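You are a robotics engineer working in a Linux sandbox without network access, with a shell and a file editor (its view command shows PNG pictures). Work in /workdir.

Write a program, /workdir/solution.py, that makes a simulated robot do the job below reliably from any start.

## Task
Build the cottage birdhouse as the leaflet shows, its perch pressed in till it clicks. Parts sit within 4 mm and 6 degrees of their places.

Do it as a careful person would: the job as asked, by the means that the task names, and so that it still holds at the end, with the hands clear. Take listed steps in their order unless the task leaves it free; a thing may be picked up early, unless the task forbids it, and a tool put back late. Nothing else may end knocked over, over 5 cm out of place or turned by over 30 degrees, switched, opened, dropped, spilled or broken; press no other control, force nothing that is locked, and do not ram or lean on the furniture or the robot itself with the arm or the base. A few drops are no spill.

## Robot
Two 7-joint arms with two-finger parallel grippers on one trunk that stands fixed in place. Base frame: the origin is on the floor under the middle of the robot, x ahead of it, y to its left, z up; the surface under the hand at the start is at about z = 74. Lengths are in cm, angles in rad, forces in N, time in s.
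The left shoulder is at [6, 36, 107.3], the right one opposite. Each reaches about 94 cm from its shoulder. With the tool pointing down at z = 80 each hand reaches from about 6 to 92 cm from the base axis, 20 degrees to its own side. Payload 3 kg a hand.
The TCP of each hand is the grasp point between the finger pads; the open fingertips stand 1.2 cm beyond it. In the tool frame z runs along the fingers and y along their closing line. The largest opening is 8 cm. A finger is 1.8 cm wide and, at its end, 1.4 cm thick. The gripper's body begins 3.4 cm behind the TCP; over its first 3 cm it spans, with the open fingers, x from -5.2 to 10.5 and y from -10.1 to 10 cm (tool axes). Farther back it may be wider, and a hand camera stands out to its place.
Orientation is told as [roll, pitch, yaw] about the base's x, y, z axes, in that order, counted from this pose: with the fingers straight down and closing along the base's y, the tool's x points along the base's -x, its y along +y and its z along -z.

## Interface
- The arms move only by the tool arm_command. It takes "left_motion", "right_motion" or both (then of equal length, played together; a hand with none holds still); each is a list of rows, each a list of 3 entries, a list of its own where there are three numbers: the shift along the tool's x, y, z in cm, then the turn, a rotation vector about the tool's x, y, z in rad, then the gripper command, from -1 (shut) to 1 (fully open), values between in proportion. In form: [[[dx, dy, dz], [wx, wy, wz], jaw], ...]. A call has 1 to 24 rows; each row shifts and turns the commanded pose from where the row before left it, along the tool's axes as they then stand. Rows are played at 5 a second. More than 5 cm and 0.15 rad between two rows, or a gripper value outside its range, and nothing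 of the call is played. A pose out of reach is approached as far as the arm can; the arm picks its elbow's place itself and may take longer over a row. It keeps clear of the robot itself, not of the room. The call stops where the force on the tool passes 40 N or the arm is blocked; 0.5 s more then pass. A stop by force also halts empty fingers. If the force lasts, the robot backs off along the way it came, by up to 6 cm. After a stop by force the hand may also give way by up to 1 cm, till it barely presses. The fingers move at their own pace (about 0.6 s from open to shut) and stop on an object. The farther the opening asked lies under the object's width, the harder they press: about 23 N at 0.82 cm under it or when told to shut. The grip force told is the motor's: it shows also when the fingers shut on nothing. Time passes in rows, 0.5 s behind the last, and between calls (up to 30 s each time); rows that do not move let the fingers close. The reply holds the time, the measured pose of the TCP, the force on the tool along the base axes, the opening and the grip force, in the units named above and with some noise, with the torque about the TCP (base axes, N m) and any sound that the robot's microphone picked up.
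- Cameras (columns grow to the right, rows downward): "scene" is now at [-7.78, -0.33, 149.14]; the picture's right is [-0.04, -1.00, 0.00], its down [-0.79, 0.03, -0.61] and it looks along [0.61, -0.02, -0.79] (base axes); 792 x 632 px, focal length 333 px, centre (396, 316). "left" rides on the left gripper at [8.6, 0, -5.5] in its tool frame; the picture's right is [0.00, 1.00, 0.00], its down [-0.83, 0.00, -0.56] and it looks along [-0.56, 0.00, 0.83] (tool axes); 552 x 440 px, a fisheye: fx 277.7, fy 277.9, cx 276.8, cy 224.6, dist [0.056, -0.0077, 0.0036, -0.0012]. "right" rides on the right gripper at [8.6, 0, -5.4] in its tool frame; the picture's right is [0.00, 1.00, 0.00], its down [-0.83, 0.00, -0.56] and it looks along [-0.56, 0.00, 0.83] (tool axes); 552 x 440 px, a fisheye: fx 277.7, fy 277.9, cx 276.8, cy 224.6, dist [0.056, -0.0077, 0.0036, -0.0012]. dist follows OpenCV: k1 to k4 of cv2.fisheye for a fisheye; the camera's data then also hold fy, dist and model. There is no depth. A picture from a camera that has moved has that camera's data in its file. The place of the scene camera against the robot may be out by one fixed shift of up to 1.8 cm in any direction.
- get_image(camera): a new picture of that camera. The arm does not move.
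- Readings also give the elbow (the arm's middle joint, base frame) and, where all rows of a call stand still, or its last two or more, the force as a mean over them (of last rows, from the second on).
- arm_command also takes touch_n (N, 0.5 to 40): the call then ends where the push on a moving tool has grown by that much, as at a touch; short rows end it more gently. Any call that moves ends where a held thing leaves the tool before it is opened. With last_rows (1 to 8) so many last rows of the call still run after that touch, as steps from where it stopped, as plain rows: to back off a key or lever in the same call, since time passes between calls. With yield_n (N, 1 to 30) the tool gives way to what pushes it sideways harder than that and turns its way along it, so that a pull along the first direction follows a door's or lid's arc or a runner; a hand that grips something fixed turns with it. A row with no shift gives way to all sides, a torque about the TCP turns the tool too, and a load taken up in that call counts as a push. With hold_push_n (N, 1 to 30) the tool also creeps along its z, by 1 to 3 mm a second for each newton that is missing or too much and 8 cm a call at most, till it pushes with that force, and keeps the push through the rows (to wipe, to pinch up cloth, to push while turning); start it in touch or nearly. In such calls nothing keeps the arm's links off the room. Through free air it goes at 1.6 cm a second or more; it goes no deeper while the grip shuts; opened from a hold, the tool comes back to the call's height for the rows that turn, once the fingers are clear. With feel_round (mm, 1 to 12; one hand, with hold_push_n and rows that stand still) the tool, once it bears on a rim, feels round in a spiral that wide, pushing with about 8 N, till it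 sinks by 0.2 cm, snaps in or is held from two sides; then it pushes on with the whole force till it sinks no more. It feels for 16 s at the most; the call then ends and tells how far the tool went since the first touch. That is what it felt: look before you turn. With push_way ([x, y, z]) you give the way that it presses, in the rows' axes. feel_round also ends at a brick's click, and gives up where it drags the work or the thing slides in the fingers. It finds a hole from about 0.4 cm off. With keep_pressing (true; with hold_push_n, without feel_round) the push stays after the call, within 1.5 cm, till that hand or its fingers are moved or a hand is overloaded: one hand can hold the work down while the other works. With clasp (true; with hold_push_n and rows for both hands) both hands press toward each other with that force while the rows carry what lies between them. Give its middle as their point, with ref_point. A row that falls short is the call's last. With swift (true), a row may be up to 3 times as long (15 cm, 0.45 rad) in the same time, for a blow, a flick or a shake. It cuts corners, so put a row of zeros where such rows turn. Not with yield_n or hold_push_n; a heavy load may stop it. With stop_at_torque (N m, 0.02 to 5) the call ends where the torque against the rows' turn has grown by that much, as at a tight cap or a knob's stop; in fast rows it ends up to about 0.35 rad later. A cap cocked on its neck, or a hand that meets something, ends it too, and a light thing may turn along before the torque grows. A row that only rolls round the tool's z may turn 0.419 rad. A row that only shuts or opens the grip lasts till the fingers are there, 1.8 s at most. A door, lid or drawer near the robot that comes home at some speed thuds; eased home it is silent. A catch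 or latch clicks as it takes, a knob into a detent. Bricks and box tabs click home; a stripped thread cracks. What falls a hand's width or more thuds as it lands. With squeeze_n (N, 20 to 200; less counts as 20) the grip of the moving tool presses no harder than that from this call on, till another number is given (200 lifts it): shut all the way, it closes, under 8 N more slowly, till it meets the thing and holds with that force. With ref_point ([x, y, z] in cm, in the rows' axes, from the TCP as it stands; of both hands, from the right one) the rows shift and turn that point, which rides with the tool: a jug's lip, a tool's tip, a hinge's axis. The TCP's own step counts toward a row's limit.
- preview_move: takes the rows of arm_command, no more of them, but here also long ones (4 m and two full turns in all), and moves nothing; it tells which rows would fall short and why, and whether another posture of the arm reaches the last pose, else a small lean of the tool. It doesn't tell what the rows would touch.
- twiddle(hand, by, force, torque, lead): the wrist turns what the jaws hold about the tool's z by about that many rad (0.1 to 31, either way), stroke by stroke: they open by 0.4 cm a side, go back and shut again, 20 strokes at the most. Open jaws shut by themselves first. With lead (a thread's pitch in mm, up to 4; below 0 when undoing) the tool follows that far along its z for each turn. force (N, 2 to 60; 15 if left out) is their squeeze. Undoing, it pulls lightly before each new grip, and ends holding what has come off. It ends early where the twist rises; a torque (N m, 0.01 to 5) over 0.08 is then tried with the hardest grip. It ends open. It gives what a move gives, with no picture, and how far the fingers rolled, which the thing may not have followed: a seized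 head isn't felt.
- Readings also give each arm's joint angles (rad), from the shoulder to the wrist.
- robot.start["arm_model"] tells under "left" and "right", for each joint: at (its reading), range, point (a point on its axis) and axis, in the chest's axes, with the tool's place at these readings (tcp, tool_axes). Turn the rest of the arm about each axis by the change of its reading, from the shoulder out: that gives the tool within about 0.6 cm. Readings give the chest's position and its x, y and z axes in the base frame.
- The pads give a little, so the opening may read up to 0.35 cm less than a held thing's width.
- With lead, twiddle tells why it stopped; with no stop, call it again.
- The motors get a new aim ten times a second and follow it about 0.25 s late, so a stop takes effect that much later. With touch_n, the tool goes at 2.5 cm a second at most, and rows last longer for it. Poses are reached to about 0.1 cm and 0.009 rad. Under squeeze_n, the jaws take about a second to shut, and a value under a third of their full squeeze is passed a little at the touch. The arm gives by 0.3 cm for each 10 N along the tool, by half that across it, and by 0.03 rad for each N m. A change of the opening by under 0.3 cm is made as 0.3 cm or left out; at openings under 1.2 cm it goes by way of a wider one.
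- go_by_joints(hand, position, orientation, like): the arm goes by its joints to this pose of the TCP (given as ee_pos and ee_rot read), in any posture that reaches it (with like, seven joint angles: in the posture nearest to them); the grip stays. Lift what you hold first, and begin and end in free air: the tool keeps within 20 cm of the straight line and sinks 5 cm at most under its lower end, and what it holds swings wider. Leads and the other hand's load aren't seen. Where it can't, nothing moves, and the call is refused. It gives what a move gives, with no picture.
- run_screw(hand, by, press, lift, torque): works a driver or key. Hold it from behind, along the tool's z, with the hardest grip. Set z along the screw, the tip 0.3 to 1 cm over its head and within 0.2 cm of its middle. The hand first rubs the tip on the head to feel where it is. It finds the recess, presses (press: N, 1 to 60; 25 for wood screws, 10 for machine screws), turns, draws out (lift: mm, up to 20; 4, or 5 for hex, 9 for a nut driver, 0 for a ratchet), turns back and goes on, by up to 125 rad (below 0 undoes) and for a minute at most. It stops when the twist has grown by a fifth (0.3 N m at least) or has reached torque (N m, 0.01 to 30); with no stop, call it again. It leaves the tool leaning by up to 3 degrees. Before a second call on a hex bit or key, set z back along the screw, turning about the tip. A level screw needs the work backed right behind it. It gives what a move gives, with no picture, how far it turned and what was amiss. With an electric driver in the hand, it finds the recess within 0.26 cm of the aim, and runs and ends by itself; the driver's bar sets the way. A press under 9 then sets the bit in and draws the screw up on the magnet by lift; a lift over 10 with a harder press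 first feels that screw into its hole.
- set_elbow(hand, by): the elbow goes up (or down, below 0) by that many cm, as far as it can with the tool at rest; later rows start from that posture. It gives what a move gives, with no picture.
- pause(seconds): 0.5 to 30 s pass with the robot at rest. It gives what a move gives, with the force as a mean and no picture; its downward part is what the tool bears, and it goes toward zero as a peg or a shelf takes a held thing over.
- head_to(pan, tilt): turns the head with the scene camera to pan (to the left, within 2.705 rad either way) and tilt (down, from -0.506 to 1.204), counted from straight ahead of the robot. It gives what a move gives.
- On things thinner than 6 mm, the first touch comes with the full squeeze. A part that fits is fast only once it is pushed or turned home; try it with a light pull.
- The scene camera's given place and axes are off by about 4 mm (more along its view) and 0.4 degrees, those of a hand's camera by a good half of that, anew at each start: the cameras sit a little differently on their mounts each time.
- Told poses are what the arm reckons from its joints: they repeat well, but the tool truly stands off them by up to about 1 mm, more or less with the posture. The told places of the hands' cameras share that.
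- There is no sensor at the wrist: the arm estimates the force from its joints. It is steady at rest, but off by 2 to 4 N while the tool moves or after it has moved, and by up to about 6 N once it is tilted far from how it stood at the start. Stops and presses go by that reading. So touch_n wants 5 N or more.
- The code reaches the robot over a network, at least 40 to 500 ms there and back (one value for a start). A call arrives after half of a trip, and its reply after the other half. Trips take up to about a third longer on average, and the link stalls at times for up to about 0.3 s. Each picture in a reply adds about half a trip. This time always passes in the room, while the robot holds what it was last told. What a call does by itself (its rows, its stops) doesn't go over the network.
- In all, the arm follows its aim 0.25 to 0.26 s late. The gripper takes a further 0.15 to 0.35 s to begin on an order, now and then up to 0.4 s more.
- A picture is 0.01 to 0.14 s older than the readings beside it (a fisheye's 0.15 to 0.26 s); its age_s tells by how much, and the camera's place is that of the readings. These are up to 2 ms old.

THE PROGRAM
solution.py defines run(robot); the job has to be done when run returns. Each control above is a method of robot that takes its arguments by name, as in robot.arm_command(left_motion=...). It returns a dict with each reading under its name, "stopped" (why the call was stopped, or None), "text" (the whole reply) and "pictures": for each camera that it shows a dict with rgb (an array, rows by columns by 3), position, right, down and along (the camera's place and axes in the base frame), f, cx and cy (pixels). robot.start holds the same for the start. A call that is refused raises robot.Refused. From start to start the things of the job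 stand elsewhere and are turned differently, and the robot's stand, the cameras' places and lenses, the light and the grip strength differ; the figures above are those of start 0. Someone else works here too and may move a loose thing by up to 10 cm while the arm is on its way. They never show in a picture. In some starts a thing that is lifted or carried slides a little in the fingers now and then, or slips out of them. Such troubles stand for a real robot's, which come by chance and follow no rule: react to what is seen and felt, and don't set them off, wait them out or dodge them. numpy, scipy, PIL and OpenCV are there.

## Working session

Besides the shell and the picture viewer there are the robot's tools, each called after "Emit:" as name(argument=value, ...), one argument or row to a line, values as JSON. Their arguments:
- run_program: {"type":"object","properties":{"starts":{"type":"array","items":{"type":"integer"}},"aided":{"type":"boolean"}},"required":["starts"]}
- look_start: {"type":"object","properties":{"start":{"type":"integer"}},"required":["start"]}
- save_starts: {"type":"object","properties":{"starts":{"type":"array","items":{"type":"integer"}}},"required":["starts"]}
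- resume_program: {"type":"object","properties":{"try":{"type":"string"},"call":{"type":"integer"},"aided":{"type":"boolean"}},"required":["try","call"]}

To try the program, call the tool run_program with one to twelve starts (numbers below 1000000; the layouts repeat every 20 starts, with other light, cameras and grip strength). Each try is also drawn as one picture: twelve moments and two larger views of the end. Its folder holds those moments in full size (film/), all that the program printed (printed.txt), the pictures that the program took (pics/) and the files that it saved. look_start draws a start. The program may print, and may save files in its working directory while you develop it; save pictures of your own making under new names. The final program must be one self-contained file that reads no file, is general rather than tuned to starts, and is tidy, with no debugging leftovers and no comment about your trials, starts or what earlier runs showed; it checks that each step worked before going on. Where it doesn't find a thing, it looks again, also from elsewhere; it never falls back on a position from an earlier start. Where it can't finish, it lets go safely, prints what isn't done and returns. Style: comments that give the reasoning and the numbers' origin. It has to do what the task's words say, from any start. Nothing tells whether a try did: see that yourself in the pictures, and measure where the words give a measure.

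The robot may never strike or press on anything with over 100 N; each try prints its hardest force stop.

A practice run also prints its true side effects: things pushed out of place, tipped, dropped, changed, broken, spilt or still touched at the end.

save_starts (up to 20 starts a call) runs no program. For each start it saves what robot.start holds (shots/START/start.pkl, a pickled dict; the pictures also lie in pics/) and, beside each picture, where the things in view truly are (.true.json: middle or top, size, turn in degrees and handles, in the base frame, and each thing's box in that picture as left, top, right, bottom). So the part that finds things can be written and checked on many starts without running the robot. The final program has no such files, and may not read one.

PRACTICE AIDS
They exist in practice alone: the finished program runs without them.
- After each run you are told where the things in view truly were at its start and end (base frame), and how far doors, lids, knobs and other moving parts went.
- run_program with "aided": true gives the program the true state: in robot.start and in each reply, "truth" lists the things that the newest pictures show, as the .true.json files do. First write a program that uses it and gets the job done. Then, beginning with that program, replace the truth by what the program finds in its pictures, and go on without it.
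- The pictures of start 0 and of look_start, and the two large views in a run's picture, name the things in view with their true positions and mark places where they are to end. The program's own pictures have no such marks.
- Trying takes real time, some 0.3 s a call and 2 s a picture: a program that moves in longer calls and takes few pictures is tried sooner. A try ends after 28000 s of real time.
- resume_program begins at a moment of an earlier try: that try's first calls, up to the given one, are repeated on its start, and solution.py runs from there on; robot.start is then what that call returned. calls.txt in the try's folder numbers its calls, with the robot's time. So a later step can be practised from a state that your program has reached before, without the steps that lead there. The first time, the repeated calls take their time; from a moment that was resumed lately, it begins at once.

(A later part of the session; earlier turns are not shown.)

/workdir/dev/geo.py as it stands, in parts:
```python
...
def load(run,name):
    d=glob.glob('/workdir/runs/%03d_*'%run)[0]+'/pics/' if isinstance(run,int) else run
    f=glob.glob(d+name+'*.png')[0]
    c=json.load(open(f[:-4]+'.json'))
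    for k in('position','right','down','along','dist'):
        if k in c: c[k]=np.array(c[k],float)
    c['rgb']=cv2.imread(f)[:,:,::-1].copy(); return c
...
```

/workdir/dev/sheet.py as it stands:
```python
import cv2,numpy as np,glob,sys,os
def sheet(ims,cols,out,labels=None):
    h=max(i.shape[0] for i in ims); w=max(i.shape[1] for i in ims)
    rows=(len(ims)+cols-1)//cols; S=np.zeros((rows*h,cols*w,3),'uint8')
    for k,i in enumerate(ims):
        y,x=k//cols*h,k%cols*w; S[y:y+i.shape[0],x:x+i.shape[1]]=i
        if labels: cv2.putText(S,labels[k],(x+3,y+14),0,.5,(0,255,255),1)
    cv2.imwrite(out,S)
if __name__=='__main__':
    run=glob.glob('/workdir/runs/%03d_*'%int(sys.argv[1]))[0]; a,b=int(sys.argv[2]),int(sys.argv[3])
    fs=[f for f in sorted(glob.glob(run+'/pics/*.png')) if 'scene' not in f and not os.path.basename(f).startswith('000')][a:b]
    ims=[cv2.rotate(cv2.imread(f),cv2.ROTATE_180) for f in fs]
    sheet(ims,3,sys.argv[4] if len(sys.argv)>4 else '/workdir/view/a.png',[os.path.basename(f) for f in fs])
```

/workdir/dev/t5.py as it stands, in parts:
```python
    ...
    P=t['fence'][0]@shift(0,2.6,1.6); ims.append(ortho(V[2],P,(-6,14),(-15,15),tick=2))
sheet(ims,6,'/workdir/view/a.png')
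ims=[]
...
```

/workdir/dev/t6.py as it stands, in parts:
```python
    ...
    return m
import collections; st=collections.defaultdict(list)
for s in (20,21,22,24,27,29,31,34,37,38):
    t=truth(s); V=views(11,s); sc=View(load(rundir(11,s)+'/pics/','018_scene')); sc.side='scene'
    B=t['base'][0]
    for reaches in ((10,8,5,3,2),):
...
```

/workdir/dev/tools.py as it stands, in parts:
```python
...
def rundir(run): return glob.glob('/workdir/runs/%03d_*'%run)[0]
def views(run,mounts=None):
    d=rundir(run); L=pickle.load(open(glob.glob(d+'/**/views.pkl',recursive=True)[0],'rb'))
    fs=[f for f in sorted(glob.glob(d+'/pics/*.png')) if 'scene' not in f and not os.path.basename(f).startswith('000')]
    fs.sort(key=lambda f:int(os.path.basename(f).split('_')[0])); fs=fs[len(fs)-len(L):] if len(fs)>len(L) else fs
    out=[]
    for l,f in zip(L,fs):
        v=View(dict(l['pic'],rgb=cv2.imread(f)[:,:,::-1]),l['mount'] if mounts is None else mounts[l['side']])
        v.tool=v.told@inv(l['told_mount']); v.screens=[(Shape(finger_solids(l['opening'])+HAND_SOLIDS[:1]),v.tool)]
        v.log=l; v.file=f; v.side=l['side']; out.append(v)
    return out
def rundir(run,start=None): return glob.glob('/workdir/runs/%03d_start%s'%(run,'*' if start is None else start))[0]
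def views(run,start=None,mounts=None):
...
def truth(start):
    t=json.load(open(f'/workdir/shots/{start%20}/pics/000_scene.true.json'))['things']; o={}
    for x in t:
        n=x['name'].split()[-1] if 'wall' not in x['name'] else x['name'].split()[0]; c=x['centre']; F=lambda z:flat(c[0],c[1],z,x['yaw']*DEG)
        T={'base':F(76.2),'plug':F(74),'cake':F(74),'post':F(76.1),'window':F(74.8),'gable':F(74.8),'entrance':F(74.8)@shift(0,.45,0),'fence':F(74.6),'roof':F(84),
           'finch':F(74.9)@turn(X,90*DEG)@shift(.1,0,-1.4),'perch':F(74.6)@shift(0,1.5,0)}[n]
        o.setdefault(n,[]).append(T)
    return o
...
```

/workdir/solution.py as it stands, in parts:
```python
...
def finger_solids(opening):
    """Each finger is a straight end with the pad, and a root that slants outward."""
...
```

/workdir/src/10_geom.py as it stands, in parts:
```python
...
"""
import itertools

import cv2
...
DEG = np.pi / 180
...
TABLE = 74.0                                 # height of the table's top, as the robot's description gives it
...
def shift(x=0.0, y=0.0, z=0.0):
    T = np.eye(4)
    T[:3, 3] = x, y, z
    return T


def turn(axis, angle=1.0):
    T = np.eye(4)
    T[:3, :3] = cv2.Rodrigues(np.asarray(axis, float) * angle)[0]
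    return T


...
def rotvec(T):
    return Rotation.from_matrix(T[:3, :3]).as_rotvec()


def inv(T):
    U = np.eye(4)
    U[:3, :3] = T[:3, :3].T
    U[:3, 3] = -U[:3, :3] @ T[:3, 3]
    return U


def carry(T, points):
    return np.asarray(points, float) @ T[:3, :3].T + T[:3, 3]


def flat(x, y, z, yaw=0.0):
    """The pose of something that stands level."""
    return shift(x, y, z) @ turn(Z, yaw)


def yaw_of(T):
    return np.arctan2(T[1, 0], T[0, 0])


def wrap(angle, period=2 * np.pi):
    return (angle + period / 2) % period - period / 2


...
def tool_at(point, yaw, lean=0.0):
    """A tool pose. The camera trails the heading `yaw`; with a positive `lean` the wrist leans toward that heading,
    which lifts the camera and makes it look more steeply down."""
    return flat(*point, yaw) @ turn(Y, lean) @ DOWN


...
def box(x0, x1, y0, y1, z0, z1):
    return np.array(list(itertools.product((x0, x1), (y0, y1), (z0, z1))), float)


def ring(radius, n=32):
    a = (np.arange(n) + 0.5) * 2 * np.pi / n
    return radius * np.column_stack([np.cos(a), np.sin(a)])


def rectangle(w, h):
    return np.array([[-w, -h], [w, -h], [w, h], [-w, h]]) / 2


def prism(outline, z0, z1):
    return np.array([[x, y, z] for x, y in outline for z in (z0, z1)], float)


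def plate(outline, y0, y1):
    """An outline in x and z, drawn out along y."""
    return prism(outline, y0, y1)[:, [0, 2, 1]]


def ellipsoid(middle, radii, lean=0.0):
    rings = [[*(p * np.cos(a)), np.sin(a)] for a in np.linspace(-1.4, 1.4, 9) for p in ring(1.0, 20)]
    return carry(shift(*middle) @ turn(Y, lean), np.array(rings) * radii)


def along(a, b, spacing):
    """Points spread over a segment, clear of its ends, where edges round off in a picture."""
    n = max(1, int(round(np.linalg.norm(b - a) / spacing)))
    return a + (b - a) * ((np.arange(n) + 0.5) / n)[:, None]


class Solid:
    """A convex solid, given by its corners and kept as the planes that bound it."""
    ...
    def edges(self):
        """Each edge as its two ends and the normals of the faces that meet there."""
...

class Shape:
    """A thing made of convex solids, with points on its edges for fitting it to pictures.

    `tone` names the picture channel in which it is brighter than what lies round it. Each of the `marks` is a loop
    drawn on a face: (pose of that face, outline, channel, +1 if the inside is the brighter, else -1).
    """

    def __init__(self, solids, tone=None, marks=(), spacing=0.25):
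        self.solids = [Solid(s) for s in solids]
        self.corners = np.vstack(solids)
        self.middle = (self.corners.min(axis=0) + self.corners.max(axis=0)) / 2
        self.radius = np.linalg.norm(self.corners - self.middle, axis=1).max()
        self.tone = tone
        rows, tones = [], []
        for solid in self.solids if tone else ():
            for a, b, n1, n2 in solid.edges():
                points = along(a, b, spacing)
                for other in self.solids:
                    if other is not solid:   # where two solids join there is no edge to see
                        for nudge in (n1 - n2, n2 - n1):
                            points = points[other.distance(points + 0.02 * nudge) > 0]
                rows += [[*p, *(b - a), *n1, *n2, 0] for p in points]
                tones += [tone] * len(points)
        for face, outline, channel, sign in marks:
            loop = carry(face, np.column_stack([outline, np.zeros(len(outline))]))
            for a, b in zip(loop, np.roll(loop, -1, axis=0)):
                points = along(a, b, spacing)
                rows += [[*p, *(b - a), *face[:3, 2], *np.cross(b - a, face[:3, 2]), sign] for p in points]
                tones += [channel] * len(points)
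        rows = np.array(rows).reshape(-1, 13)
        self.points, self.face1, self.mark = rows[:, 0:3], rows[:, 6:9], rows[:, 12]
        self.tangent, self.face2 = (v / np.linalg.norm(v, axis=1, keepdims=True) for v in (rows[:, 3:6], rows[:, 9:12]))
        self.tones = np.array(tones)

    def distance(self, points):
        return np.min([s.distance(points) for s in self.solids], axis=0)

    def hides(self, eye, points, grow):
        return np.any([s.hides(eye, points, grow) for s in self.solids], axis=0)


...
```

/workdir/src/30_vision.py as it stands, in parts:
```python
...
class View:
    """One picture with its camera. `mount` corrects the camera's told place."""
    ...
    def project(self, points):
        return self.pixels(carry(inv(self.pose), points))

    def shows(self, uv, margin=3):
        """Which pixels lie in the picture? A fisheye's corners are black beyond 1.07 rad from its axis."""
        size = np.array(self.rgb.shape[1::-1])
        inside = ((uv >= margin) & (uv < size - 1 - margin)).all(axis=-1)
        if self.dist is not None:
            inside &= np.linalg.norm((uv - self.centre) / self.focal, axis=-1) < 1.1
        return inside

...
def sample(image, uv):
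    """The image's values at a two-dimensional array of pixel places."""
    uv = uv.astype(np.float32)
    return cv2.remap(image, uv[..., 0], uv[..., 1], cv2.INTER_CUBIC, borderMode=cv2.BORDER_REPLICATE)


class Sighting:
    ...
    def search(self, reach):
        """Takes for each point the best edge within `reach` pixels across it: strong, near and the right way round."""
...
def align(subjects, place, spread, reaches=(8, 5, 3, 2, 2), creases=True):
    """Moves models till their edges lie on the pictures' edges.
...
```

```bash
cd /workdir
cat > src/20_kit.py <<'E'


# -------------------------------------------------------------------------------------------------------- the kit
# All sizes were measured in close pictures of the parts.

FRONT = turn(X, 90 * DEG)                    # a face that looks along -y, with its outline in x and z
BACK = turn(Z, np.pi) @ FRONT
SLOPE = np.tan(40 * DEG)                     # pitch of the gables and the roof
HALF_TURNS, QUARTER_TURNS, ANY_TURN = ([turn(Z, 2 * np.pi * k / n) for k in range(n)] for n in (2, 4, 12))

# The base, about the middle of its top. Its front, with the cake and the fences, is toward -y.
BASE_THICK = 2.2
HOUSE = shift(0, 2.5, 0)                     # middle of the house and of the nest's hole
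CAKE_HOLE = shift(0, -7.7, 0)
SOCKETS = [shift(x, y, 0) for y in (7.5, -2.5) for x in (5.5, -5.5)]
SLOTS = [shift(x, -8.3, 0) for x in (6.0, -6.0)]
BASE = Shape('base', [box(-10, 10, -10.3, 10.3, -BASE_THICK, 0)], marks=[
    (np.eye(4), rectangle(20, 20.6), 'G', 1), (HOUSE, ring(2.29, 48), 'G', -1), (CAKE_HOLE, ring(1.59, 36), 'G', -1),
    *[(T, rectangle(1.3, 1.3), 'G', -1) for T in SOCKETS], *[(T, rectangle(6.1, 0.7), 'G', -1) for T in SLOTS]],
    colour='green')
# It is too wide for the jaws, so they reach into its two round holes and hold the wood between them.
BASE.grasps = [Grasp(tool_at((0, -3.05, 0.05), yaw), 6.56, 7.9) for yaw in (0, np.pi)]

# The cake and the plug, about the middle of their feet. The fingertips stay above the depth of their holes.
WELL = 1.4
CAKE = Shape('seed cake', [prism(ring(1.5), 0, 3)], 'yellow', turns=ANY_TURN, spacing=0.15)
CAKE.patches = [('yellow', [prism(ring(1.5, 12), 0, 3)]), ('seed', [prism(ring(1.3, 12), 2.9, 3)])]
CAKE.grasps = [Grasp(tool_at((0, 0, 2.85), 0), 3.0, 4.6)]
PLUG = Shape('nest plug', [prism(ring(2.2), 0, 3)], marks=[(shift(z=3), ring(1.87), 'R', -1)], turns=ANY_TURN)
PLUG.patches = [('peat', [prism(ring(1.8, 12), 2.9, 3)])]
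PLUG.grasps = [Grasp(tool_at((0, 0, 2.85), 0), 4.4, 6.0)]

# A post, about the middle of its shoulder: a core that runs on as the tenon, and four ribs with grooves between.
POST_TOP, TENON = 10.6, 1.2
POST = Shape('corner post', [box(-0.6, 0.6, -0.6, 0.6, -TENON, POST_TOP)] + [
    box(0.35 * x, 1.1 * x, 0.35 * y, 1.1 * y, 0, POST_TOP) for x in (-1, 1) for y in (-1, 1)],
    'white', colour='white', turns=QUARTER_TURNS)
POST.grasps = [Grasp(tool_at((0, 0, POST_TOP - 1.5), 0), 2.2, 3.6)]

# The walls, about the middle of their feet, with their faces toward -y and +y.
PEAK = 16.2
GABLE_PLATE = plate([(-4.85, 0), (4.85, 0), (4.85, PEAK - 4.85 * SLOPE), (0, PEAK), (-4.85, PEAK - 4.85 * SLOPE)],
                    -0.3, 0.3)
GABLE = Shape('gable wall', [GABLE_PLATE], 'blue', colour='blue', turns=HALF_TURNS)
GABLE.grasps = [Grasp(tool_at((0, 0, PEAK - 2.1), 0), 0.6, 2.6)]
BOSS = shift(0, -1.2, 5.6)                   # mouth of the perch's hole, in the boss on the entrance wall
ENTRANCE = Shape('entrance wall', [GABLE_PLATE], 'blue', [(FRONT @ shift(0, 9.6, 0.3), ring(2.2), 'R', 1)], 'blue',
                 extras=[carry(BOSS, plate(ring(1.0, 16), 0, 1.0))])
ENTRANCE.grasps = [Grasp(T @ GABLE.grasps[0].tool, 0.6, 2.6) for T in HALF_TURNS]
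WINDOW = Shape('window wall', [box(-4.35, 4.35, -0.3, 0.3, 0, 11)], 'blue',
               [(side @ shift(0, 6.4, 0.3), rectangle(4.0, 4.0), 'R', 1) for side in (FRONT, BACK)], 'blue',
               turns=HALF_TURNS)
# Next to the taller entrance wall in the rack, the hand's body has to lie along the slope of that wall's gable.
WINDOW.grasps = [Grasp(tool_at((0, 0, 9.7), 0), 0.6, 2.6),
                 Grasp(tool_at((-2.2, 0, 10.9), 0, -40 * DEG), 0.6, 2.6, cost=2),
                 Grasp(tool_at((2.2, 0, 10.9), 0, 40 * DEG), 0.6, 2.6, cost=4)]

# A fence, likewise. Held by its edges it faces the camera; the lean keeps the hand's body off the perch.
SLOT_DEPTH = 1.6
FENCE = Shape('picket fence', [plate([(x - 0.525, 0), (x + 0.525, 0), (x + 0.525, 5.2), (x, 5.7), (x - 0.525, 5.2)],
                                     -0.3, 0.3) for x in (-2.475, -0.825, 0.825, 2.475)] +
              [box(-3, 3, -0.3, 0.3, 0, 2.0)], 'white', colour='white', turns=HALF_TURNS, spacing=0.2)
FENCE.grasps = [Grasp(tool_at((0, 0, 4.7), 90 * DEG, -lean * DEG), 6.0, 7.2, cost=abs(lean - 20) / 5)
                for lean in (20, 28)]

# The perch, about the middle of its shoulder, with the tenon toward +y. It is eight-sided. The hand has to lean back
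# from the wall so that its camera clears the gable; the pads' lowest corners then come to 0.12 above the table.
PERCH_HALF, PERCH_TENON = 0.6, 0.8
PERCH = Shape('perch', [plate(ring(0.65, 8), -3.8, 0), plate(ring(0.35, 16), -0.1, PERCH_TENON)], 'R', colour='wood',
              spacing=0.15)
PERCH.grasps = [Grasp(tool_at((0, -2.4, 1.0), -90 * DEG, 45 * DEG), 1.2, 2.8)]
PERCH.handles = [Grasp(tool_at((0, -1.9, 0.78), yaw * DEG), 1.2, 2.6) for yaw in (90, -90)]

# The roof, about the hole in the top of its ridge, which runs along y.
ROOF_HIGH, ROOF_THICK = 10.0, 2.9            # from the ridge's top to the eaves, and to the top of the hollow under it
RIDGE = box(-0.9, 0.9, -7.5, 7.5, -2.3, 0)
SLABS = [plate([(0, -ROOF_THICK), (8.45 * s, -ROOF_HIGH), (8.8 * s, -9.55), (0, -2.15)], -7.5, 7.5) for s in (-1, 1)]
ROOF = Shape('roof', [RIDGE, *SLABS], ['white', 'red', 'red'], [(np.eye(4), ring(0.35, 12), 'G', -1)], turns=HALF_TURNS)
ROOF.patches = [('red', SLABS), ('white', [RIDGE])]
ROOF.grasps = [Grasp(tool_at((0, 0, -0.6), 90 * DEG), 1.8, 3.4)]

# The finch, about the foot of its collar, with its head toward +x and its peg toward -z.
PEG = 1.3
FINCH_BODY = [ellipsoid((0, 0, 1.85), (1.78, 0.9, 1.22)), ellipsoid((1.35, 0, 3.35), (0.82, 0.82, 0.82)),
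              ellipsoid((-2.05, 0, 2.65), (1.0, 0.45, 0.36))]
FINCH = Shape('finch', FINCH_BODY + [prism(ring(0.7, 16), 0, 0.8), prism(ring(0.3, 12), -PEG, 0.1)],
              ['yellow'] * 3 + ['R'] * 2, spacing=0.15)
FINCH.patches = [('yellow', FINCH_BODY)]

# How each loose thing lies on the table, but for its place and yaw.
BASE.rests = [shift(z=TABLE + BASE_THICK)]
ROOF.rests = [shift(z=TABLE + ROOF_HIGH)]
PERCH.rests = [shift(z=TABLE + PERCH_HALF)]
FINCH.rests = [shift(z=TABLE + 0.9) @ turn(X, 90 * DEG)]


def rack(name, outline, stock):
    """A wooden rack, about its middle on the table, with the (shape, pose) of each part that stands in it."""
    block = box(*outline, 0, 2.2)
    shape = Shape(name, [block], marks=[(shift(z=2.2), np.array(outline)[[[0, 2], [1, 2], [1, 3], [0, 3]]], 'R', 1)])
    shape.patches = [('wood', [block]), (stock[0][0].patches[0][0], [carry(T, part.corners) for part, T in stock])]
    shape.stock = stock
    return shape


POST_RACK = rack('rack of the posts', (-2.5, 2.5, -11.5, 11.5), [(POST, shift(0, y, 2.1)) for y in (-8.7, -2.9, 2.9, 8.7)])
WALL_RACK = rack('rack of the walls', (-6.1, 6.1, -11.6, 11.6), [
    (part, shift(0, y, 0.8)) for part, y in ((WINDOW, -9), (WINDOW, -3), (ENTRANCE, 3), (GABLE, 9))])
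FENCE_RACK = rack('rack of the fences', (-4.5, 10.3, -4.75, 4.75), [(FENCE, shift(0, y, 0.6)) for y in (-2.6, 2.6)])

# The leaflet leans back from its foot by 30 degrees. The table stands square to the robot.
LEAFLET = Shape('leaflet', [prism([(0, 0), (15, 0), (15, 27), (0, 0.5)], -21, 21)[:, [2, 0, 1]]], colour='white')
TABLE_SIZE = (72, 126)

# The hand, in the tool's frame (z along the fingers): body, the box on one side, camera and its stalk, wrist.
HAND_SOLIDS = [np.vstack([box(-1.9, 1.9, -10.1, 10.1, -11.2, -3.4), box(-3.2, 3.2, -3.2, 3.2, -11.2, -9.0)]),
               box(-5.2, -2.5, -1.8, 1.8, -8.5, -4.8),
               plate([(7.4, -6.7), (9.7, -5.2), (11.4, -7.3), (9.2, -8.9)], -1.5, 1.5),
               plate([(2.5, -9.4), (8.5, -7.0), (8.5, -8.2), (2.5, -10.6)], -0.6, 0.6),
               prism(ring(5.0, 12), -26, -11.2)]
HAND = Shape('hand', HAND_SOLIDS)


@functools.lru_cache(maxsize=None)
def fingers(opening):
    """Each finger is a straight end with the pad, and a root that slants outward."""
    end = box(-0.9, 0.9, 0, 1.4, -1.0, 1.2)
    root = np.vstack([box(-0.95, 0.95, 0.7, 1.5, -1.0, -0.9), box(-1.05, 1.05, 1.0, 2.65, -3.5, -3.0)])
    return Shape('fingers', [(s + [0, opening / 2, 0]) * [1, side, 1] for side in (-1, 1) for s in (end, root)])
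E
python3 - <<'E'
s=open('/workdir/src/10_geom.py').read()
i=s.index('class Shape:')
s=s[:i]+'''class Shape:
    """A kind of thing, made of convex solids, with points on its edges for fitting it to pictures.

    `tones` names, for all solids or for each, the picture channel in which it is brighter than what lies round it.
    Each of the `marks` is a loop drawn on a face: (pose of that face, outline, channel, +1 if the inside is the
    brighter, else -1). `colour` is what it is sought by, `turns` leave it the same, `extras` are solids without edges.
    """

    def __init__(self, name, solids, tones=None, marks=(), colour=None, turns=(np.eye(4),), extras=(), spacing=0.25):
        self.name, self.turns = name, turns
        self.solids = [Solid(s) for s in (*solids, *extras)]
        self.corners = np.vstack([*solids, *extras])
        self.middle = (self.corners.min(axis=0) + self.corners.max(axis=0)) / 2
        self.radius = np.linalg.norm(self.corners - self.middle, axis=1).max()
        self.patches = [(colour, solids)]    # its colours, the hindmost first
        self.rests = [shift(z=TABLE)]        # the ways in which it can lie on the table
        self.grasps, self.handles, self.stock = [], [], []
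        rows, channels = [], []
        for solid, tone in zip(self.solids, [tones] * len(solids) if isinstance(tones, str) else tones or ()):
            for a, b, n1, n2 in solid.edges():
                points = along(a, b, spacing)
                for other in self.solids:
                    if other is not solid:   # where two solids join there is no edge to see
                        for nudge in (n1 - n2, n2 - n1):
                            points = points[other.distance(points + 0.02 * nudge) > 0]
                rows += [[*p, *(b - a), *n1, *n2, 0] for p in points]
                channels += [tone] * len(points)
        for face, outline, channel, sign in marks:
            loop = carry(face, np.column_stack([outline, np.zeros(len(outline))]))
            for a, b in zip(loop, np.roll(loop, -1, axis=0)):
                points = along(a, b, spacing)
                rows += [[*p, *(b - a), *face[:3, 2], *np.cross(b - a, face[:3, 2]), sign] for p in points]
                channels += [channel] * len(points)
        rows = np.array(rows).reshape(-1, 13)
        self.points, self.face1, self.mark = rows[:, 0:3], rows[:, 6:9], rows[:, 12]
        self.tangent, self.face2 = unit(rows[:, 3:6]), unit(rows[:, 9:12])
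        self.tones = np.array(channels)

    @functools.cached_property
    def skin(self):
        """Points all over the surface, for asking how near it comes to something else."""
        spacing, points = np.clip(self.radius / 12, 0.5, 1.2), []
        for solid in self.solids:
            for a, b, c in solid.corners[solid.hull.simplices]:
                n = int(np.ceil(max(np.linalg.norm(e) for e in (b - a, c - a, c - b)) / spacing))
                points += [a + (b - a) * i / n + (c - a) * j / n for i in range(n + 1) for j in range(n + 1 - i)]
        points = np.array(points)
        return np.vstack([points[np.unique(np.round(points / (0.8 * spacing)), axis=0, return_index=True)[1]],
                          self.corners])

    def distance(self, points, limit):
        """The least distance of the points from the shape, as far as that is under `limit`."""
        low, high = self.corners.min(axis=0) - limit, self.corners.max(axis=0) + limit
        points = points[((points > low) & (points < high)).all(axis=1)]
        return min([limit] + [s.distance(points).min() for s in self.solids if len(points)])

    def hides(self, eye, points, grow):
        return np.any([s.hides(eye, points, grow) for s in self.solids], axis=0)


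def gap(shape, pose, other, other_pose, limit):
    """The room between two shapes, as far as that is under `limit`."""
    if np.linalg.norm(carry(pose, shape.middle) - carry(other_pose, other.middle)) > shape.radius + other.radius + limit:
        return limit
    T = inv(other_pose) @ pose
    return min(other.distance(carry(T, shape.skin), limit), shape.distance(carry(inv(T), other.corners), limit))


# A way to hold a thing: the tool's pose in its frame, its width there, the opening to come with, how much worse it is.
Grasp = collections.namedtuple('Grasp', 'tool width opening cost', defaults=(0,))


class Thing:
    """Something in the room. Its pose is kept in the frame of its holder: the base, an arm, or the room (None)."""

    def __init__(self, shape, local, holder=None):
        self.shape, self.name, self.local, self.holder = shape, shape.name, local, holder

    @property
    def pose(self):
        return self.local if self.holder is None else self.holder.pose @ self.local

    @property
    def middle(self):
        return carry(self.pose, self.shape.middle)

    def put(self, pose, holder=None):
        self.local, self.holder = pose if holder is None else inv(holder.pose) @ pose, holder
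'''
s=s.replace("import itertools\n","import collections\nimport functools\nimport itertools\n")
s=s.replace('''def flat(x''','''def unit(v):
    return v / np.linalg.norm(v, axis=-1, keepdims=True)


def flat(x''')
open('/workdir/src/10_geom.py','w').write(s)
E
cat > src/40_find.py <<'E'


# -------------------------------------------------------------------------------------------------- finding things

# Each colour as ranges of log(red / green), log(blue / green) and log(green), all counted from the table's brown. That
# takes out the light's and the camera's cast. The ranges lie round what the parts show, with room for shade.
COLOURS = {'table': ((-0.16, 0.16), (-0.2, 0.2), (-1.0, 0.7)), 'green': ((-1.3, -0.65), (-0.45, 0.25), (-0.4, 3)),
           'blue': ((-1.4, -0.65), (0.42, 1.4), (-0.4, 3)), 'white': ((-0.66, -0.2), (0.14, 0.8), (0.3, 3)),
           'red': ((0.6, 2.0), (0.1, 1.3), (-2, 1)), 'yellow': ((-0.45, 0.25), (-2.5, -0.65), (-0.3, 3)),
           'seed': ((-0.5, -0.18), (-0.45, 0.17), (0.95, 3)), 'wood': ((-0.13, 0.25), (-0.65, -0.12), (0.2, 1.4)),
           'peat': ((-0.32, -0.03), (0.09, 0.45), (-1.3, -0.15))}


def likeness(logs, colour):
    """For each pixel, from 0 to 1, how well it agrees with a colour."""
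    low, high = np.array(COLOURS[colour], np.float32).T
    return np.clip(0.5 + np.minimum(logs - low, high - logs) / np.float32([0.1, 0.12, 0.3]), 0, 1).min(axis=-1)


class Search:
    """Seeks things in one view by their colours and silhouettes."""

    def __init__(self, view, table=None):
        self.view, self.maps = view, {}
        light = cv2.GaussianBlur(view.light, (0, 0), 0.8) + 0.01
        logs = np.log(light / light[..., 1:2])[..., [0, 2, 1]]
        logs[..., 2] = np.log(light[..., 1])
        # The table's brown is the commonest one straight ahead; then its slow changes over the picture are followed.
        uv = view.project(np.mgrid[40:90, -50:50, TABLE:TABLE + 1].reshape(3, -1).T)
        ahead = logs[tuple(uv[view.shows(uv)].astype(int).T[::-1])]
        brown = ahead[(ahead[:, 0] > 0.3) & (ahead[:, 0] < 1.3) & (ahead[:, 1] < -0.3)]
        logs -= np.median(brown, axis=0) if len(brown) else 0
        self.bare = likeness(logs, 'table')
        self.logs = logs - cv2.blur(logs * self.bare[..., None], (61, 61)) / (cv2.blur(self.bare, (61, 61))[..., None] + 0.02)
        self.open = np.ones(logs.shape[:2], np.uint8)              # the pixels that nothing else accounts for
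        if table is not None:
            rim = carry(shift(*table.mean(axis=0), TABLE), np.column_stack([
                rectangle(*(np.array(TABLE_SIZE) + 8)), np.zeros(4)]))
            rim = np.vstack([along(a, b, 2.0) for a, b in zip(rim, np.roll(rim, -1, axis=0))])
            self.open = cv2.fillPoly(self.open * 0, [view.project(rim).astype(np.int32)], 1)
        for shape, pose in view.screens:
            self.cover(shape, pose)

    def table(self):
        """The table's nearest right and farthest left corner: where a rectangle of its size is most like it."""
        grid = np.stack(np.meshgrid(np.arange(10, 125.0), np.arange(-90, 90.0), [TABLE], indexing='ij'), axis=-1)[:, :, 0]
        like = sample(self.bare, self.view.project(grid)) - 0.3
        fits = cv2.matchTemplate(like, np.ones(TABLE_SIZE, np.float32), cv2.TM_CCORR)
        corner = grid[np.unravel_index(fits.argmax(), fits.shape)][:2]
        return np.array([corner, corner + TABLE_SIZE])

    def paint(self, image, outlines, value, origin=(0, 0)):
        for uv in outlines:
            cv2.fillConvexPoly(image, cv2.convexHull(np.int32(16 * (uv - origin))), value, cv2.LINE_8, 4)

    def cover(self, shape, pose):
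        """Takes a known thing out of the search. Its edges are drawn piece by piece, as a fisheye bends them."""
        for solid in shape.solids:
            points = solid.corners[solid.hull.simplices]
            points = np.concatenate([points, (points + np.roll(points, 1, axis=1)) / 2], axis=1)
            self.paint(self.open, self.view.project(carry(pose, points)), 0)

    def overlap(self, shape, pose):
        """From 0 to 1, how well each of the shape's colours fills its silhouette and keeps within it."""
        outlines = [[self.view.project(carry(pose, s)) for s in solids] for _, solids in shape.patches]
        uv = np.vstack([uv for patch in outlines for uv in patch])
        band = int(np.clip(0.15 * np.ptp(uv, axis=0).max(), 3, 8))
        low = np.maximum(uv.min(axis=0) - band, 0).astype(int)
        high = np.minimum(uv.max(axis=0) + band + 1, self.open.shape[::-1]).astype(int)
        if (high - low < 2 * band).any():
            return 0.0
        window = np.s_[low[1]:high[1], low[0]:high[0]]
        labels, score = np.zeros_like(self.open[window]), 1.0
        for k, patch in enumerate(outlines):
            self.paint(labels, patch, k + 1, low)
        for k, (colour, _) in enumerate(shape.patches):
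            inside, like = np.uint8(labels == k + 1), self.maps[colour][window] * self.open[window]
            near = cv2.dilate(inside, np.ones((2 * band + 1, 2 * band + 1), np.uint8))
            area = (inside * (0.25 + 0.75 * self.open[window])).sum()          # what is hidden counts a little against
            score *= 2 * (like * inside).sum() / (area + (like * near).sum() + 1)
        return score ** (1 / len(shape.patches))

    def seeds(self, shape, rest):
        """Places for the shape's middle: under the thickest clusters of its main colour."""
        colour, solids = max(shape.patches, key=lambda patch: (patch[0] != 'wood', np.ptp(np.vstack(patch[1]))))
        middle = carry(rest, np.vstack(solids).mean(axis=0))
        size = 0.6 * shape.radius * self.view.focal[0] / (1.2 * (self.view.pose[2, 3] - TABLE))
        dense = cv2.GaussianBlur(self.maps[colour] * self.open, (0, 0), np.clip(size, 1.5, 25))
        rows, columns = np.nonzero((dense == cv2.dilate(dense, np.ones((7, 7)))) & (dense > 0.03))
        for k in np.argsort(-dense[rows, columns])[:8]:
            sight = self.view.sight(np.array([columns[k], rows[k]]))
            if sight[2] < -0.2:
                point = self.view.pose[:3, 3] + sight * (middle[2] - self.view.pose[2, 3]) / sight[2]
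                yield point[:2], shift(-middle[0], -middle[1]) @ rest

    def candidates(self, shape):
        """The best poses for the shape, as (overlap, pose), the best first."""
        for colour, _ in shape.patches:
            self.maps.setdefault(colour, likeness(self.logs, colour))
        tries = [(np.array([*place, yaw]), rest) for resting in shape.rests for place, rest in self.seeds(shape, resting)
                 for yaw in np.arange(0, 360, 15) * DEG]

        def score(x, rest):
            return self.overlap(shape, flat(x[0], x[1], 0, x[2]) @ rest)

        found = []
        for x, rest in sorted(tries, key=lambda t: -score(*t))[:10]:
            best = score(x, rest)
            for stride in np.array([0.16, 0.08, 0.04, 0.02]) * max(shape.radius, 5):
                moves = np.diag([stride, stride, stride / shape.radius])
                for _ in range(6):
                    better, move = max(((score(x + move, rest), move) for move in (*moves, *-moves)), key=lambda m: m[0])
                    if better <= best:
                        break
                    best, x = better, x + move
            found.append((best, flat(x[0], x[1], 0, x[2]) @ rest))
        return sorted(found, key=lambda f: -f[0])

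    def find(self, shape):
        """The shape's pose, or None. Among silhouettes that fit about equally well, the edges decide."""
        found, best = self.candidates(shape), (0.0, None)
        for overlap, pose in found:
            if overlap > max(0.4, 0.85 * found[0][0]) and not len(shape.points):
                return pose
            if overlap > max(0.4, 0.85 * found[0][0]):
                parts = [(shape, np.eye(4))] + shape.stock
                frame = shift(*carry(pose, shape.middle))

                def moved(x):
                    return frame @ flat(x[0], x[1], 0, x[2]) @ inv(frame) @ pose

                x, support, _ = align(
                    [(self.view, part, self.view.screens + [(s, pose @ U) for s, U in parts if U is not T])
                     for part, T in parts], lambda x: [inv(self.view.pose) @ moved(x) @ T for _, T in parts],
                    [0.5, 0.5, 0.1], (4, 3, 2))
                best = max(best, (support + overlap / 2, moved(x)), key=lambda b: b[0])
        return best[1]
E
python3 - <<'E'
s=open('/workdir/src/30_vision.py').read()
s=s.replace('''    def shows(self''','''    def sight(self, uv):
        """The direction, in the room, in which a pixel looks."""
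        xy = (uv - self.centre) / self.focal
        if self.dist is not None:
            r = angle = np.linalg.norm(xy) + 1e-9
            for _ in range(5):
                angle = r / np.polyval([*self.dist[::-1], 1.0], angle ** 2)
            xy = xy / r * np.tan(min(angle, 1.5))
        return self.pose[:3, :3] @ unit(np.array([*xy, 1.0]))

    def shows(self''')
open('/workdir/src/30_vision.py','w').write(s)
s=open('/workdir/dev/tools.py').read()
s=s.replace("[(Shape(finger_solids(l['opening'])+HAND_SOLIDS[:1]),v.tool)]","[(fingers(round(l['opening'],1)),v.tool),(PALM,v.tool)]")
open('/workdir/dev/tools.py','w').write(s)
s=open('/workdir/src/20_kit.py').read()
s=s.replace("HAND = Shape('hand', HAND_SOLIDS)","HAND, PALM = Shape('hand', HAND_SOLIDS), Shape('palm', HAND_SOLIDS[:1])")
open('/workdir/src/20_kit.py','w').write(s)
E
cat > dev/t7.py <<'E'
from tools import *
ims=[]
for s in (20,21,22,24,27,29,31,34,37,38):
    t=truth(s); sc=View(load(rundir(11,s)+'/pics/','018_scene')); B=t['base'][0]
    x,su,_=align([(sc,BASE,[])],lambda x:[inv(shift(*x)@sc.pose)@B],[1,1,1],(10,8,5,3,2)); sc.pose=shift(*x)@sc.pose
    t0=time.time(); tb=Search(sc).table(); S=Search(sc,tb); print(s,'table',tb[0],end=' ')
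    ref={BASE:B,ROOF:t['roof'][0],WALL_RACK:t['window'][1]@shift(0,3,-.8),POST_RACK:t['post'][1]@shift(0,2.9,-2.1),FENCE_RACK:t['fence'][0]@shift(0,2.6,-.6),LEAFLET:None,CAKE:t['cake'][0],FINCH:t['finch'][0],PLUG:t['plug'][0],PERCH:t['perch'][0]}
    im=sc.rgb[:,:,::-1].astype('uint8').copy()
    for sh,R in ref.items():
        T=S.find(sh)
        if T is None: print(sh.name,'NONE',S.candidates(sh)[0][0],end=' '); continue
        ov=S.overlap(sh,T)
        S.cover(sh,T); [S.cover(p,T@U) for p,U in sh.stock]
        if R is None: print('leaf',T[:2,3].round(0),round(yaw_of(T)/DEG),'%.2f'%ov,end=' '); continue
        print(sh.name.split()[-1],'%.1f/%d/%.2f'%(np.linalg.norm(carry(T,sh.middle)-carry(R,sh.middle)),wrap(rotvec(T@inv(R))[2],2*np.pi/(len(sh.turns) if sh is not POST_RACK else 2))/DEG,ov),end=' ')
    print('%.1fs'%(time.time()-t0))
    ims.append((im*(.4+.6*S.open[...,None])).astype('uint8')[130:450,100:700])
sheet(ims[:6],3,'/workdir/view/a.png')
E
cd dev; python3 t7.py
```

```text
20 table [ 27. -63.] base 0.0/0/0.96 roof 0.2/0/0.95 walls 0.3/0/0.65 posts 0.3/0/0.61 fences 0.3/0/0.79 leaf [89.  4.] 106 0.71 cake 0.1/13/0.82 finch 0.4/-1/0.85 plug 0.2/-13/0.75 perch 0.2/-176/0.63 2.2s
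21 table [ 27. -73.] base 0.0/0/0.95 roof 0.3/0/0.88 walls 0.1/0/0.61 posts 0.4/0/0.50 fences 0.3/0/0.77 leaf [ 90. -19.] 92 0.76 cake 0.8/1/0.87 finch 0.2/0/0.87 plug 0.7/3/0.78 perch 0.6/1/0.78 2.1s
22 table [ 22. -67.] base 0.0/0/0.96 roof 0.2/0/0.91 walls 0.4/0/0.63 posts 0.3/0/0.58 rack of the fences NONE 0.05544915425480722 leaf [81.  1.] 86 0.81 cake 0.1/10/0.87 finch 0.2/0/0.84 plug 0.3/6/0.63 perch 0.3/177/0.61 2.2s
24 table [ 31. -58.] base 0.0/0/0.96 roof 0.6/0/0.93 walls 0.3/0/0.55 rack of the posts NONE 0.36001006580597694 fences 0.2/0/0.77 leaf [97.  3.] 92 0.78 cake 0.5/9/0.83 finch 0.1/1/0.88 plug 0.6/6/0.67 perch 51.3/-127/0.54 2.1s
27 table [ 42. -63.] base 0.0/0/0.97 roof 0.2/1/0.93 walls 0.3/0/0.62 posts 0.2/0/0.53 fences 0.2/0/0.75 leaf [105.   9.] 88 0.75 cake 0.4/-9/0.87 finch 0.4/0/0.87 plug 0.6/10/0.74 perch 0.3/3/0.61 2.0s
29 table [ 36. -67.] base 0.0/0/0.97 roof 0.2/0/0.95 walls 0.4/0/0.58 posts 0.5/0/0.58 fences 0.3/0/0.77 leaf [97.  4.] 89 0.80 cake 0.2/-8/0.88 finch 0.0/-1/0.74 plug 0.2/5/0.70 perch 0.2/0/0.77 1.9s
31 table [ 27. -72.] base 0.0/0/0.96 roof 0.3/1/0.90 walls 0.1/0/0.57 posts 0.2/0/0.70 fences 0.2/0/0.75 leaf [88. -3.] 86 0.79 cake 0.5/-5/0.84 finch 0.8/0/0.86 plug 0.3/-11/0.71 perch 0.8/0/0.72 2.0s
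34 table [ 37. -73.] base 0.0/0/0.96 roof 0.1/0/0.93 walls 0.6/0/0.53 posts 0.4/0/0.59 fences 0.4/0/0.71 leaf [100.  -2.] 95 0.76 cake 0.3/-5/0.83 finch 0.3/0/0.82 plug 0.3/13/0.76 perch 0.1/3/0.58 2.1s
37 table [ 32. -72.] base 0.0/0/0.97 roof 0.5/0/0.92 walls 0.4/0/0.47 posts 0.3/0/0.59 fences 0.2/0/0.73 leaf [ 97. -20.] 89 0.78 cake 0.0/1/0.88 finch 0.5/-1/0.88 plug 31.3/1/0.58 perch 0.3/0/0.66 2.0s
38 table [ 27. -57.] base 0.0/-1/0.97 roof 0.6/0/0.93 walls 0.7/0/0.58 posts 0.7/0/0.58 fences 0.5/-1/0.74 leaf [87. -4.] 94 0.81 cake 0.8/5/0.87 finch 0.5/0/0.89 plug 0.4/4/0.67 perch 0.3/-4/0.59 2.0s
```

```bash
cd /workdir; python3 - <<'E'
s=open('/workdir/src/40_find.py').read()
i=s.index('    def seeds(self')
s=s[:i]+'''    def seeds(self, shape, rest):
        """Places to start from, under the thickest clusters of each of the shape's colours: (place, pose about it)."""
        size = 0.4 * shape.radius * self.view.focal[0] / (1.2 * (self.view.pose[2, 3] - TABLE))
        for colour, solids in shape.patches:
            middle = carry(rest, np.vstack(solids).mean(axis=0))
            dense = cv2.GaussianBlur(self.maps[colour] * self.open, (0, 0), np.clip(size, 1.5, 20))
            rows, columns = np.nonzero((dense == cv2.dilate(dense, np.ones((7, 7)))) & (dense > 0.03))
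            for k in np.argsort(-dense[rows, columns])[:6]:
                sight = self.view.sight(np.array([columns[k], rows[k]]))
                if sight[2] < -0.2:
                    point = self.view.pose[:3, 3] + sight * (middle[2] - self.view.pose[2, 3]) / sight[2]
                    yield point[:2], shift(-middle[0], -middle[1]) @ rest

    def candidates(self, shape):
        """Poses in which the shape matches the picture, as (overlap, pose)."""
        def score(x, rest):
            return self.overlap(shape, flat(x[0], x[1], 0, x[2]) @ rest)

        for colour, _ in shape.patches:
            self.maps.setdefault(colour, likeness(self.logs, colour))
        starts = []
        for place, rest in (seed for rest in shape.rests for seed in self.seeds(shape, rest)):
            tries = [np.array([*place, yaw]) for yaw in shape.yaws]
            starts += sorted(((score(x, rest), x, rest) for x in tries), key=lambda t: -t[0])[:4]
        for best, x, rest in sorted(starts, key=lambda t: -t[0])[:10]:
            for stride in np.array([0.16, 0.08, 0.04, 0.02]) * max(shape.radius, 5):
                moves = np.diag([stride, stride, stride / shape.radius])
                for _ in range(6):
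                    better, move = max(((score(x + move, rest), move) for move in (*moves, *-moves)), key=lambda m: m[0])
                    if better <= best:
                        break
                    best, x = better, x + move
            if best > 0.35:
                yield best, flat(x[0], x[1], 0, x[2]) @ rest

    def sharpen(self, shape, pose):
        """Fits the edges of a shape that lies on the table, and of what stands in it. Returns support and pose."""
        parts, frame = [(shape, np.eye(4))] + shape.stock, shift(*carry(pose, shape.middle))

        def moved(x):
            return frame @ flat(x[0], x[1], 0, x[2]) @ inv(frame) @ pose

        subjects = [(self.view, part, self.view.screens + [(other, pose @ U) for other, U in parts if U is not T])
                    for part, T in parts]
        x, support, _ = align(subjects, lambda x: [inv(self.view.pose) @ moved(x) @ T for _, T in parts],
                              [0.5, 0.5, 0.1], (4, 3, 2))
        return support, moved(x)


def find(shape, searches):
    """The shape's pose, or None. The place is the one that the views agree on best. Among the poses there, such as
    the quarter turns of the base, which have the same silhouette, the edges decide."""
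    found = [(overlap, pose, search) for search in searches for overlap, pose in search.candidates(shape)]

    def near(pose):
        return [f for f in found if np.linalg.norm(carry(f[1], shape.middle) - carry(pose, shape.middle)) < 3]

    def votes(candidate):
        return candidate[0] ** 2 + sum(max([f[0] ** 2 for f in near(candidate[1]) if f[2] is s] + [0]) for s in searches)

    if not found:
        return None
    overlap, pose, search = max(found, key=votes)
    if not len(shape.points):
        return pose
    about = shift(*carry(pose, shape.middle))
    tries = [about @ T @ inv(about) @ pose for T in QUARTER_TURNS]
    return max((search.sharpen(shape, T) for T in tries if search.overlap(shape, T) > 0.75 * overlap), key=lambda t: t[0])[1]
'''
s=s.replace('''        for solid in shape.solids:
            points = solid.corners[solid.hull.simplices]
            points = np.concatenate([points, (points + np.roll(points, 1, axis=1)) / 2], axis=1)
            self.paint(self.open, self.view.project(carry(pose, points)), 0)
''','''        free = np.ones_like(self.open)
        for solid in shape.solids:
            points = solid.corners[solid.hull.simplices]
            points = np.concatenate([points, (points + np.roll(points, 1, axis=1)) / 2], axis=1)
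            self.paint(free, self.view.project(carry(pose, points)), 0)
        self.open &= cv2.erode(free, np.ones((5, 5), np.uint8))
''')
s=s.replace("'white': ((-0.66, -0.2), (0.14, 0.8), (0.3, 3))","'white': ((-0.66, -0.18), (0.06, 0.8), (0.2, 3))")
open('/workdir/src/40_find.py','w').write(s)
s=open('/workdir/src/10_geom.py').read()
s=s.replace('''        self.grasps, self.handles''','''        self.yaws = np.arange(0, 360 / len(turns), 15) * DEG
        self.grasps, self.handles''')
open('/workdir/src/10_geom.py','w').write(s)
s=open('/workdir/src/20_kit.py').read()
s=s.replace("TABLE_SIZE =","LEAFLET.yaws = np.array([-100, -90, -80]) * DEG\nTABLE_SIZE =").replace("# The leaflet leans back from its foot by 30 degrees.","# The leaflet faces the robot and leans back from its foot by 30 degrees.")
open('/workdir/src/20_kit.py','w').write(s)
E
cat > dev/t7.py <<'E'
from tools import *
ims=[]
for s in (20,21,22,24,27,29,31,34,37,38):
    t=truth(s); sc=View(load(rundir(11,s)+'/pics/','018_scene')); B=t['base'][0]; V=views(11,s)
    x,su,_=align([(sc,BASE,[])],lambda x:[inv(shift(*x)@sc.pose)@B],[1,1,1],(10,8,5,3,2)); sc.pose=shift(*x)@sc.pose
    t0=time.time(); tb=Search(sc).table(); SS=[Search(v,tb) for v in (sc,V[0],V[2])]; print(s,end=' ')
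    ref={BASE:B,ROOF:t['roof'][0],WALL_RACK:t['window'][1]@shift(0,3,-.8),POST_RACK:t['post'][1]@shift(0,2.9,-2.1),FENCE_RACK:t['fence'][0]@shift(0,2.6,-.6),LEAFLET:None,CAKE:t['cake'][0],FINCH:t['finch'][0],PLUG:t['plug'][0],PERCH:t['perch'][0]}
    for sh,R in ref.items():
        T=find(sh,SS)
        if T is None: print(sh.name,'NONE',end=' '); continue
        ov='/'.join('%d'%(S.overlap(sh,T)*10) for S in SS)
        for S in SS: S.cover(sh,T); [S.cover(p,T@U) for p,U in sh.stock]
        if R is None: print('leaf',T[:2,3].round(0),round(yaw_of(T)/DEG),ov,end=' '); continue
        print(sh.name.split()[-1],'%.1f,%d %s'%(np.linalg.norm(carry(T,sh.middle)-carry(R,sh.middle)),wrap(rotvec(T@inv(R))[2],2*np.pi/(len(sh.turns) if sh is not POST_RACK else 2))/DEG,ov),end=' ')
    print('%.1fs'%(time.time()-t0))
    ims.append((sc.rgb[:,:,::-1]*(.4+.6*SS[0].open[...,None])).astype('uint8')[130:450,100:700])
sheet(ims[:6],3,'/workdir/view/a.png')
E
cd dev; python3 t7.py
```

```text
20 base 0.0,0 9/9/9 roof 0.5,0 9/0/9 walls 0.3,0 6/4/2 posts 5.6,0 4/7/0 fences 0.1,0 8/0/8 leaf [78.  2.] -91 7/1/3 cake 0.1,-2 8/9/8 finch 0.3,-1 8/8/9 plug 0.2,-3 7/0/6 perch 0.3,176 5/7/4 4.9s
21 base 0.3,0 9/9/9 roof 0.4,0 8/0/9 walls 0.1,0 6/4/3 posts 5.9,0 3/6/0 fences 0.5,0 7/0/8 leaf [ 11. -55.] -88 4/0/6 cake 0.5,-9 0/0/8 finch 0.5,0 8/9/9 plug 0.4,9 0/0/8 perch 0.1,0 6/7/8 4.6s
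22 base 0.0,0 9/9/9 roof 0.2,0 9/0/9 walls 0.4,0 6/4/4 posts 6.0,0 4/6/0 fences 1.8,0 6/0/7 leaf [66.  2.] -94 8/6/6 cake 0.3,8 8/8/7 finch 0.3,0 8/0/9 plug 0.1,-14 6/0/7 perch 0.2,0 6/6/7 4.6s
24 base 0.0,0 9/9/8 roof 0.6,0 9/6/6 walls 0.2,0 5/5/0 posts 5.7,0 4/6/0 fences 0.6,0 7/6/8 leaf [82.  2.] -87 7/0/1 cake 0.5,1 8/0/2 finch 0.5,0 8/8/9 plug 0.2,2 6/0/8 perch 0.4,-5 3/3/7 4.8s
27 base 0.0,0 9/8/8 roof 0.2,1 9/8/8 walls 0.3,0 6/5/3 posts 76.4,67 2/6/2 fences 3.8,20 0/2/4 leaf [90.  9.] -90 7/0/0 cake 0.5,6 6/0/1 finch 0.6,1 8/9/6 plug 0.4,6 0/0/7 perch 0.9,-5 3/2/7 4.9s
29 base 0.0,0 9/9/8 roof 0.2,0 9/7/0 walls 0.4,0 5/5/4 posts 0.2,0 5/8/0 fences 0.2,0 7/3/8 leaf [82.  4.] -91 7/0/1 cake 0.2,-3 8/0/7 finch 2.3,-172 6/0/0 plug 0.1,-11 7/0/8 perch 0.1,0 7/6/6 4.4s
31 base 0.0,0 9/9/9 roof 0.3,1 9/0/0 walls 0.1,0 5/5/4 posts 0.2,0 7/7/0 fences 0.5,0 7/0/8 leaf [71.  2.] -114 7/3/3 cake 0.3,-10 7/0/8 finch 0.3,0 7/0/9 plug 0.1,-9 7/7/8 perch 0.1,-1 7/7/7 4.4s
34 base 0.0,0 9/9/7 roof 0.1,0 9/0/2 walls 10.2,82 0/1/4 posts 0.2,0 5/7/0 fences 0.4,0 7/0/7 leaf [85. -4.] -86 7/0/0 cake 0.3,-9 8/0/6 finch 0.5,-1 7/8/9 plug 0.5,10 7/0/8 perch 0.6,172 4/5/7 4.9s
37 base 0.0,0 9/9/9 roof 0.5,0 9/0/7 walls 0.4,0 4/4/4 posts 0.2,0 5/6/0 fences 0.1,0 7/0/8 leaf [ 82. -20.] -93 7/2/0 cake 0.0,10 8/0/6 finch 0.7,0 8/0/9 plug 0.4,1 5/0/8 perch 0.5,0 4/4/8 4.5s
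38 base 0.1,0 9/9/9 roof 0.6,0 9/0/7 walls 0.7,0 5/6/0 posts 0.2,0 5/7/0 fences 0.5,0 7/5/8 leaf [72. -5.] -85 7/4/4 cake 0.9,-12 8/0/4 finch 0.3,1 6/0/9 plug 0.5,1 6/0/4 perch 0.5,-4 4/4/8 4.8s
```

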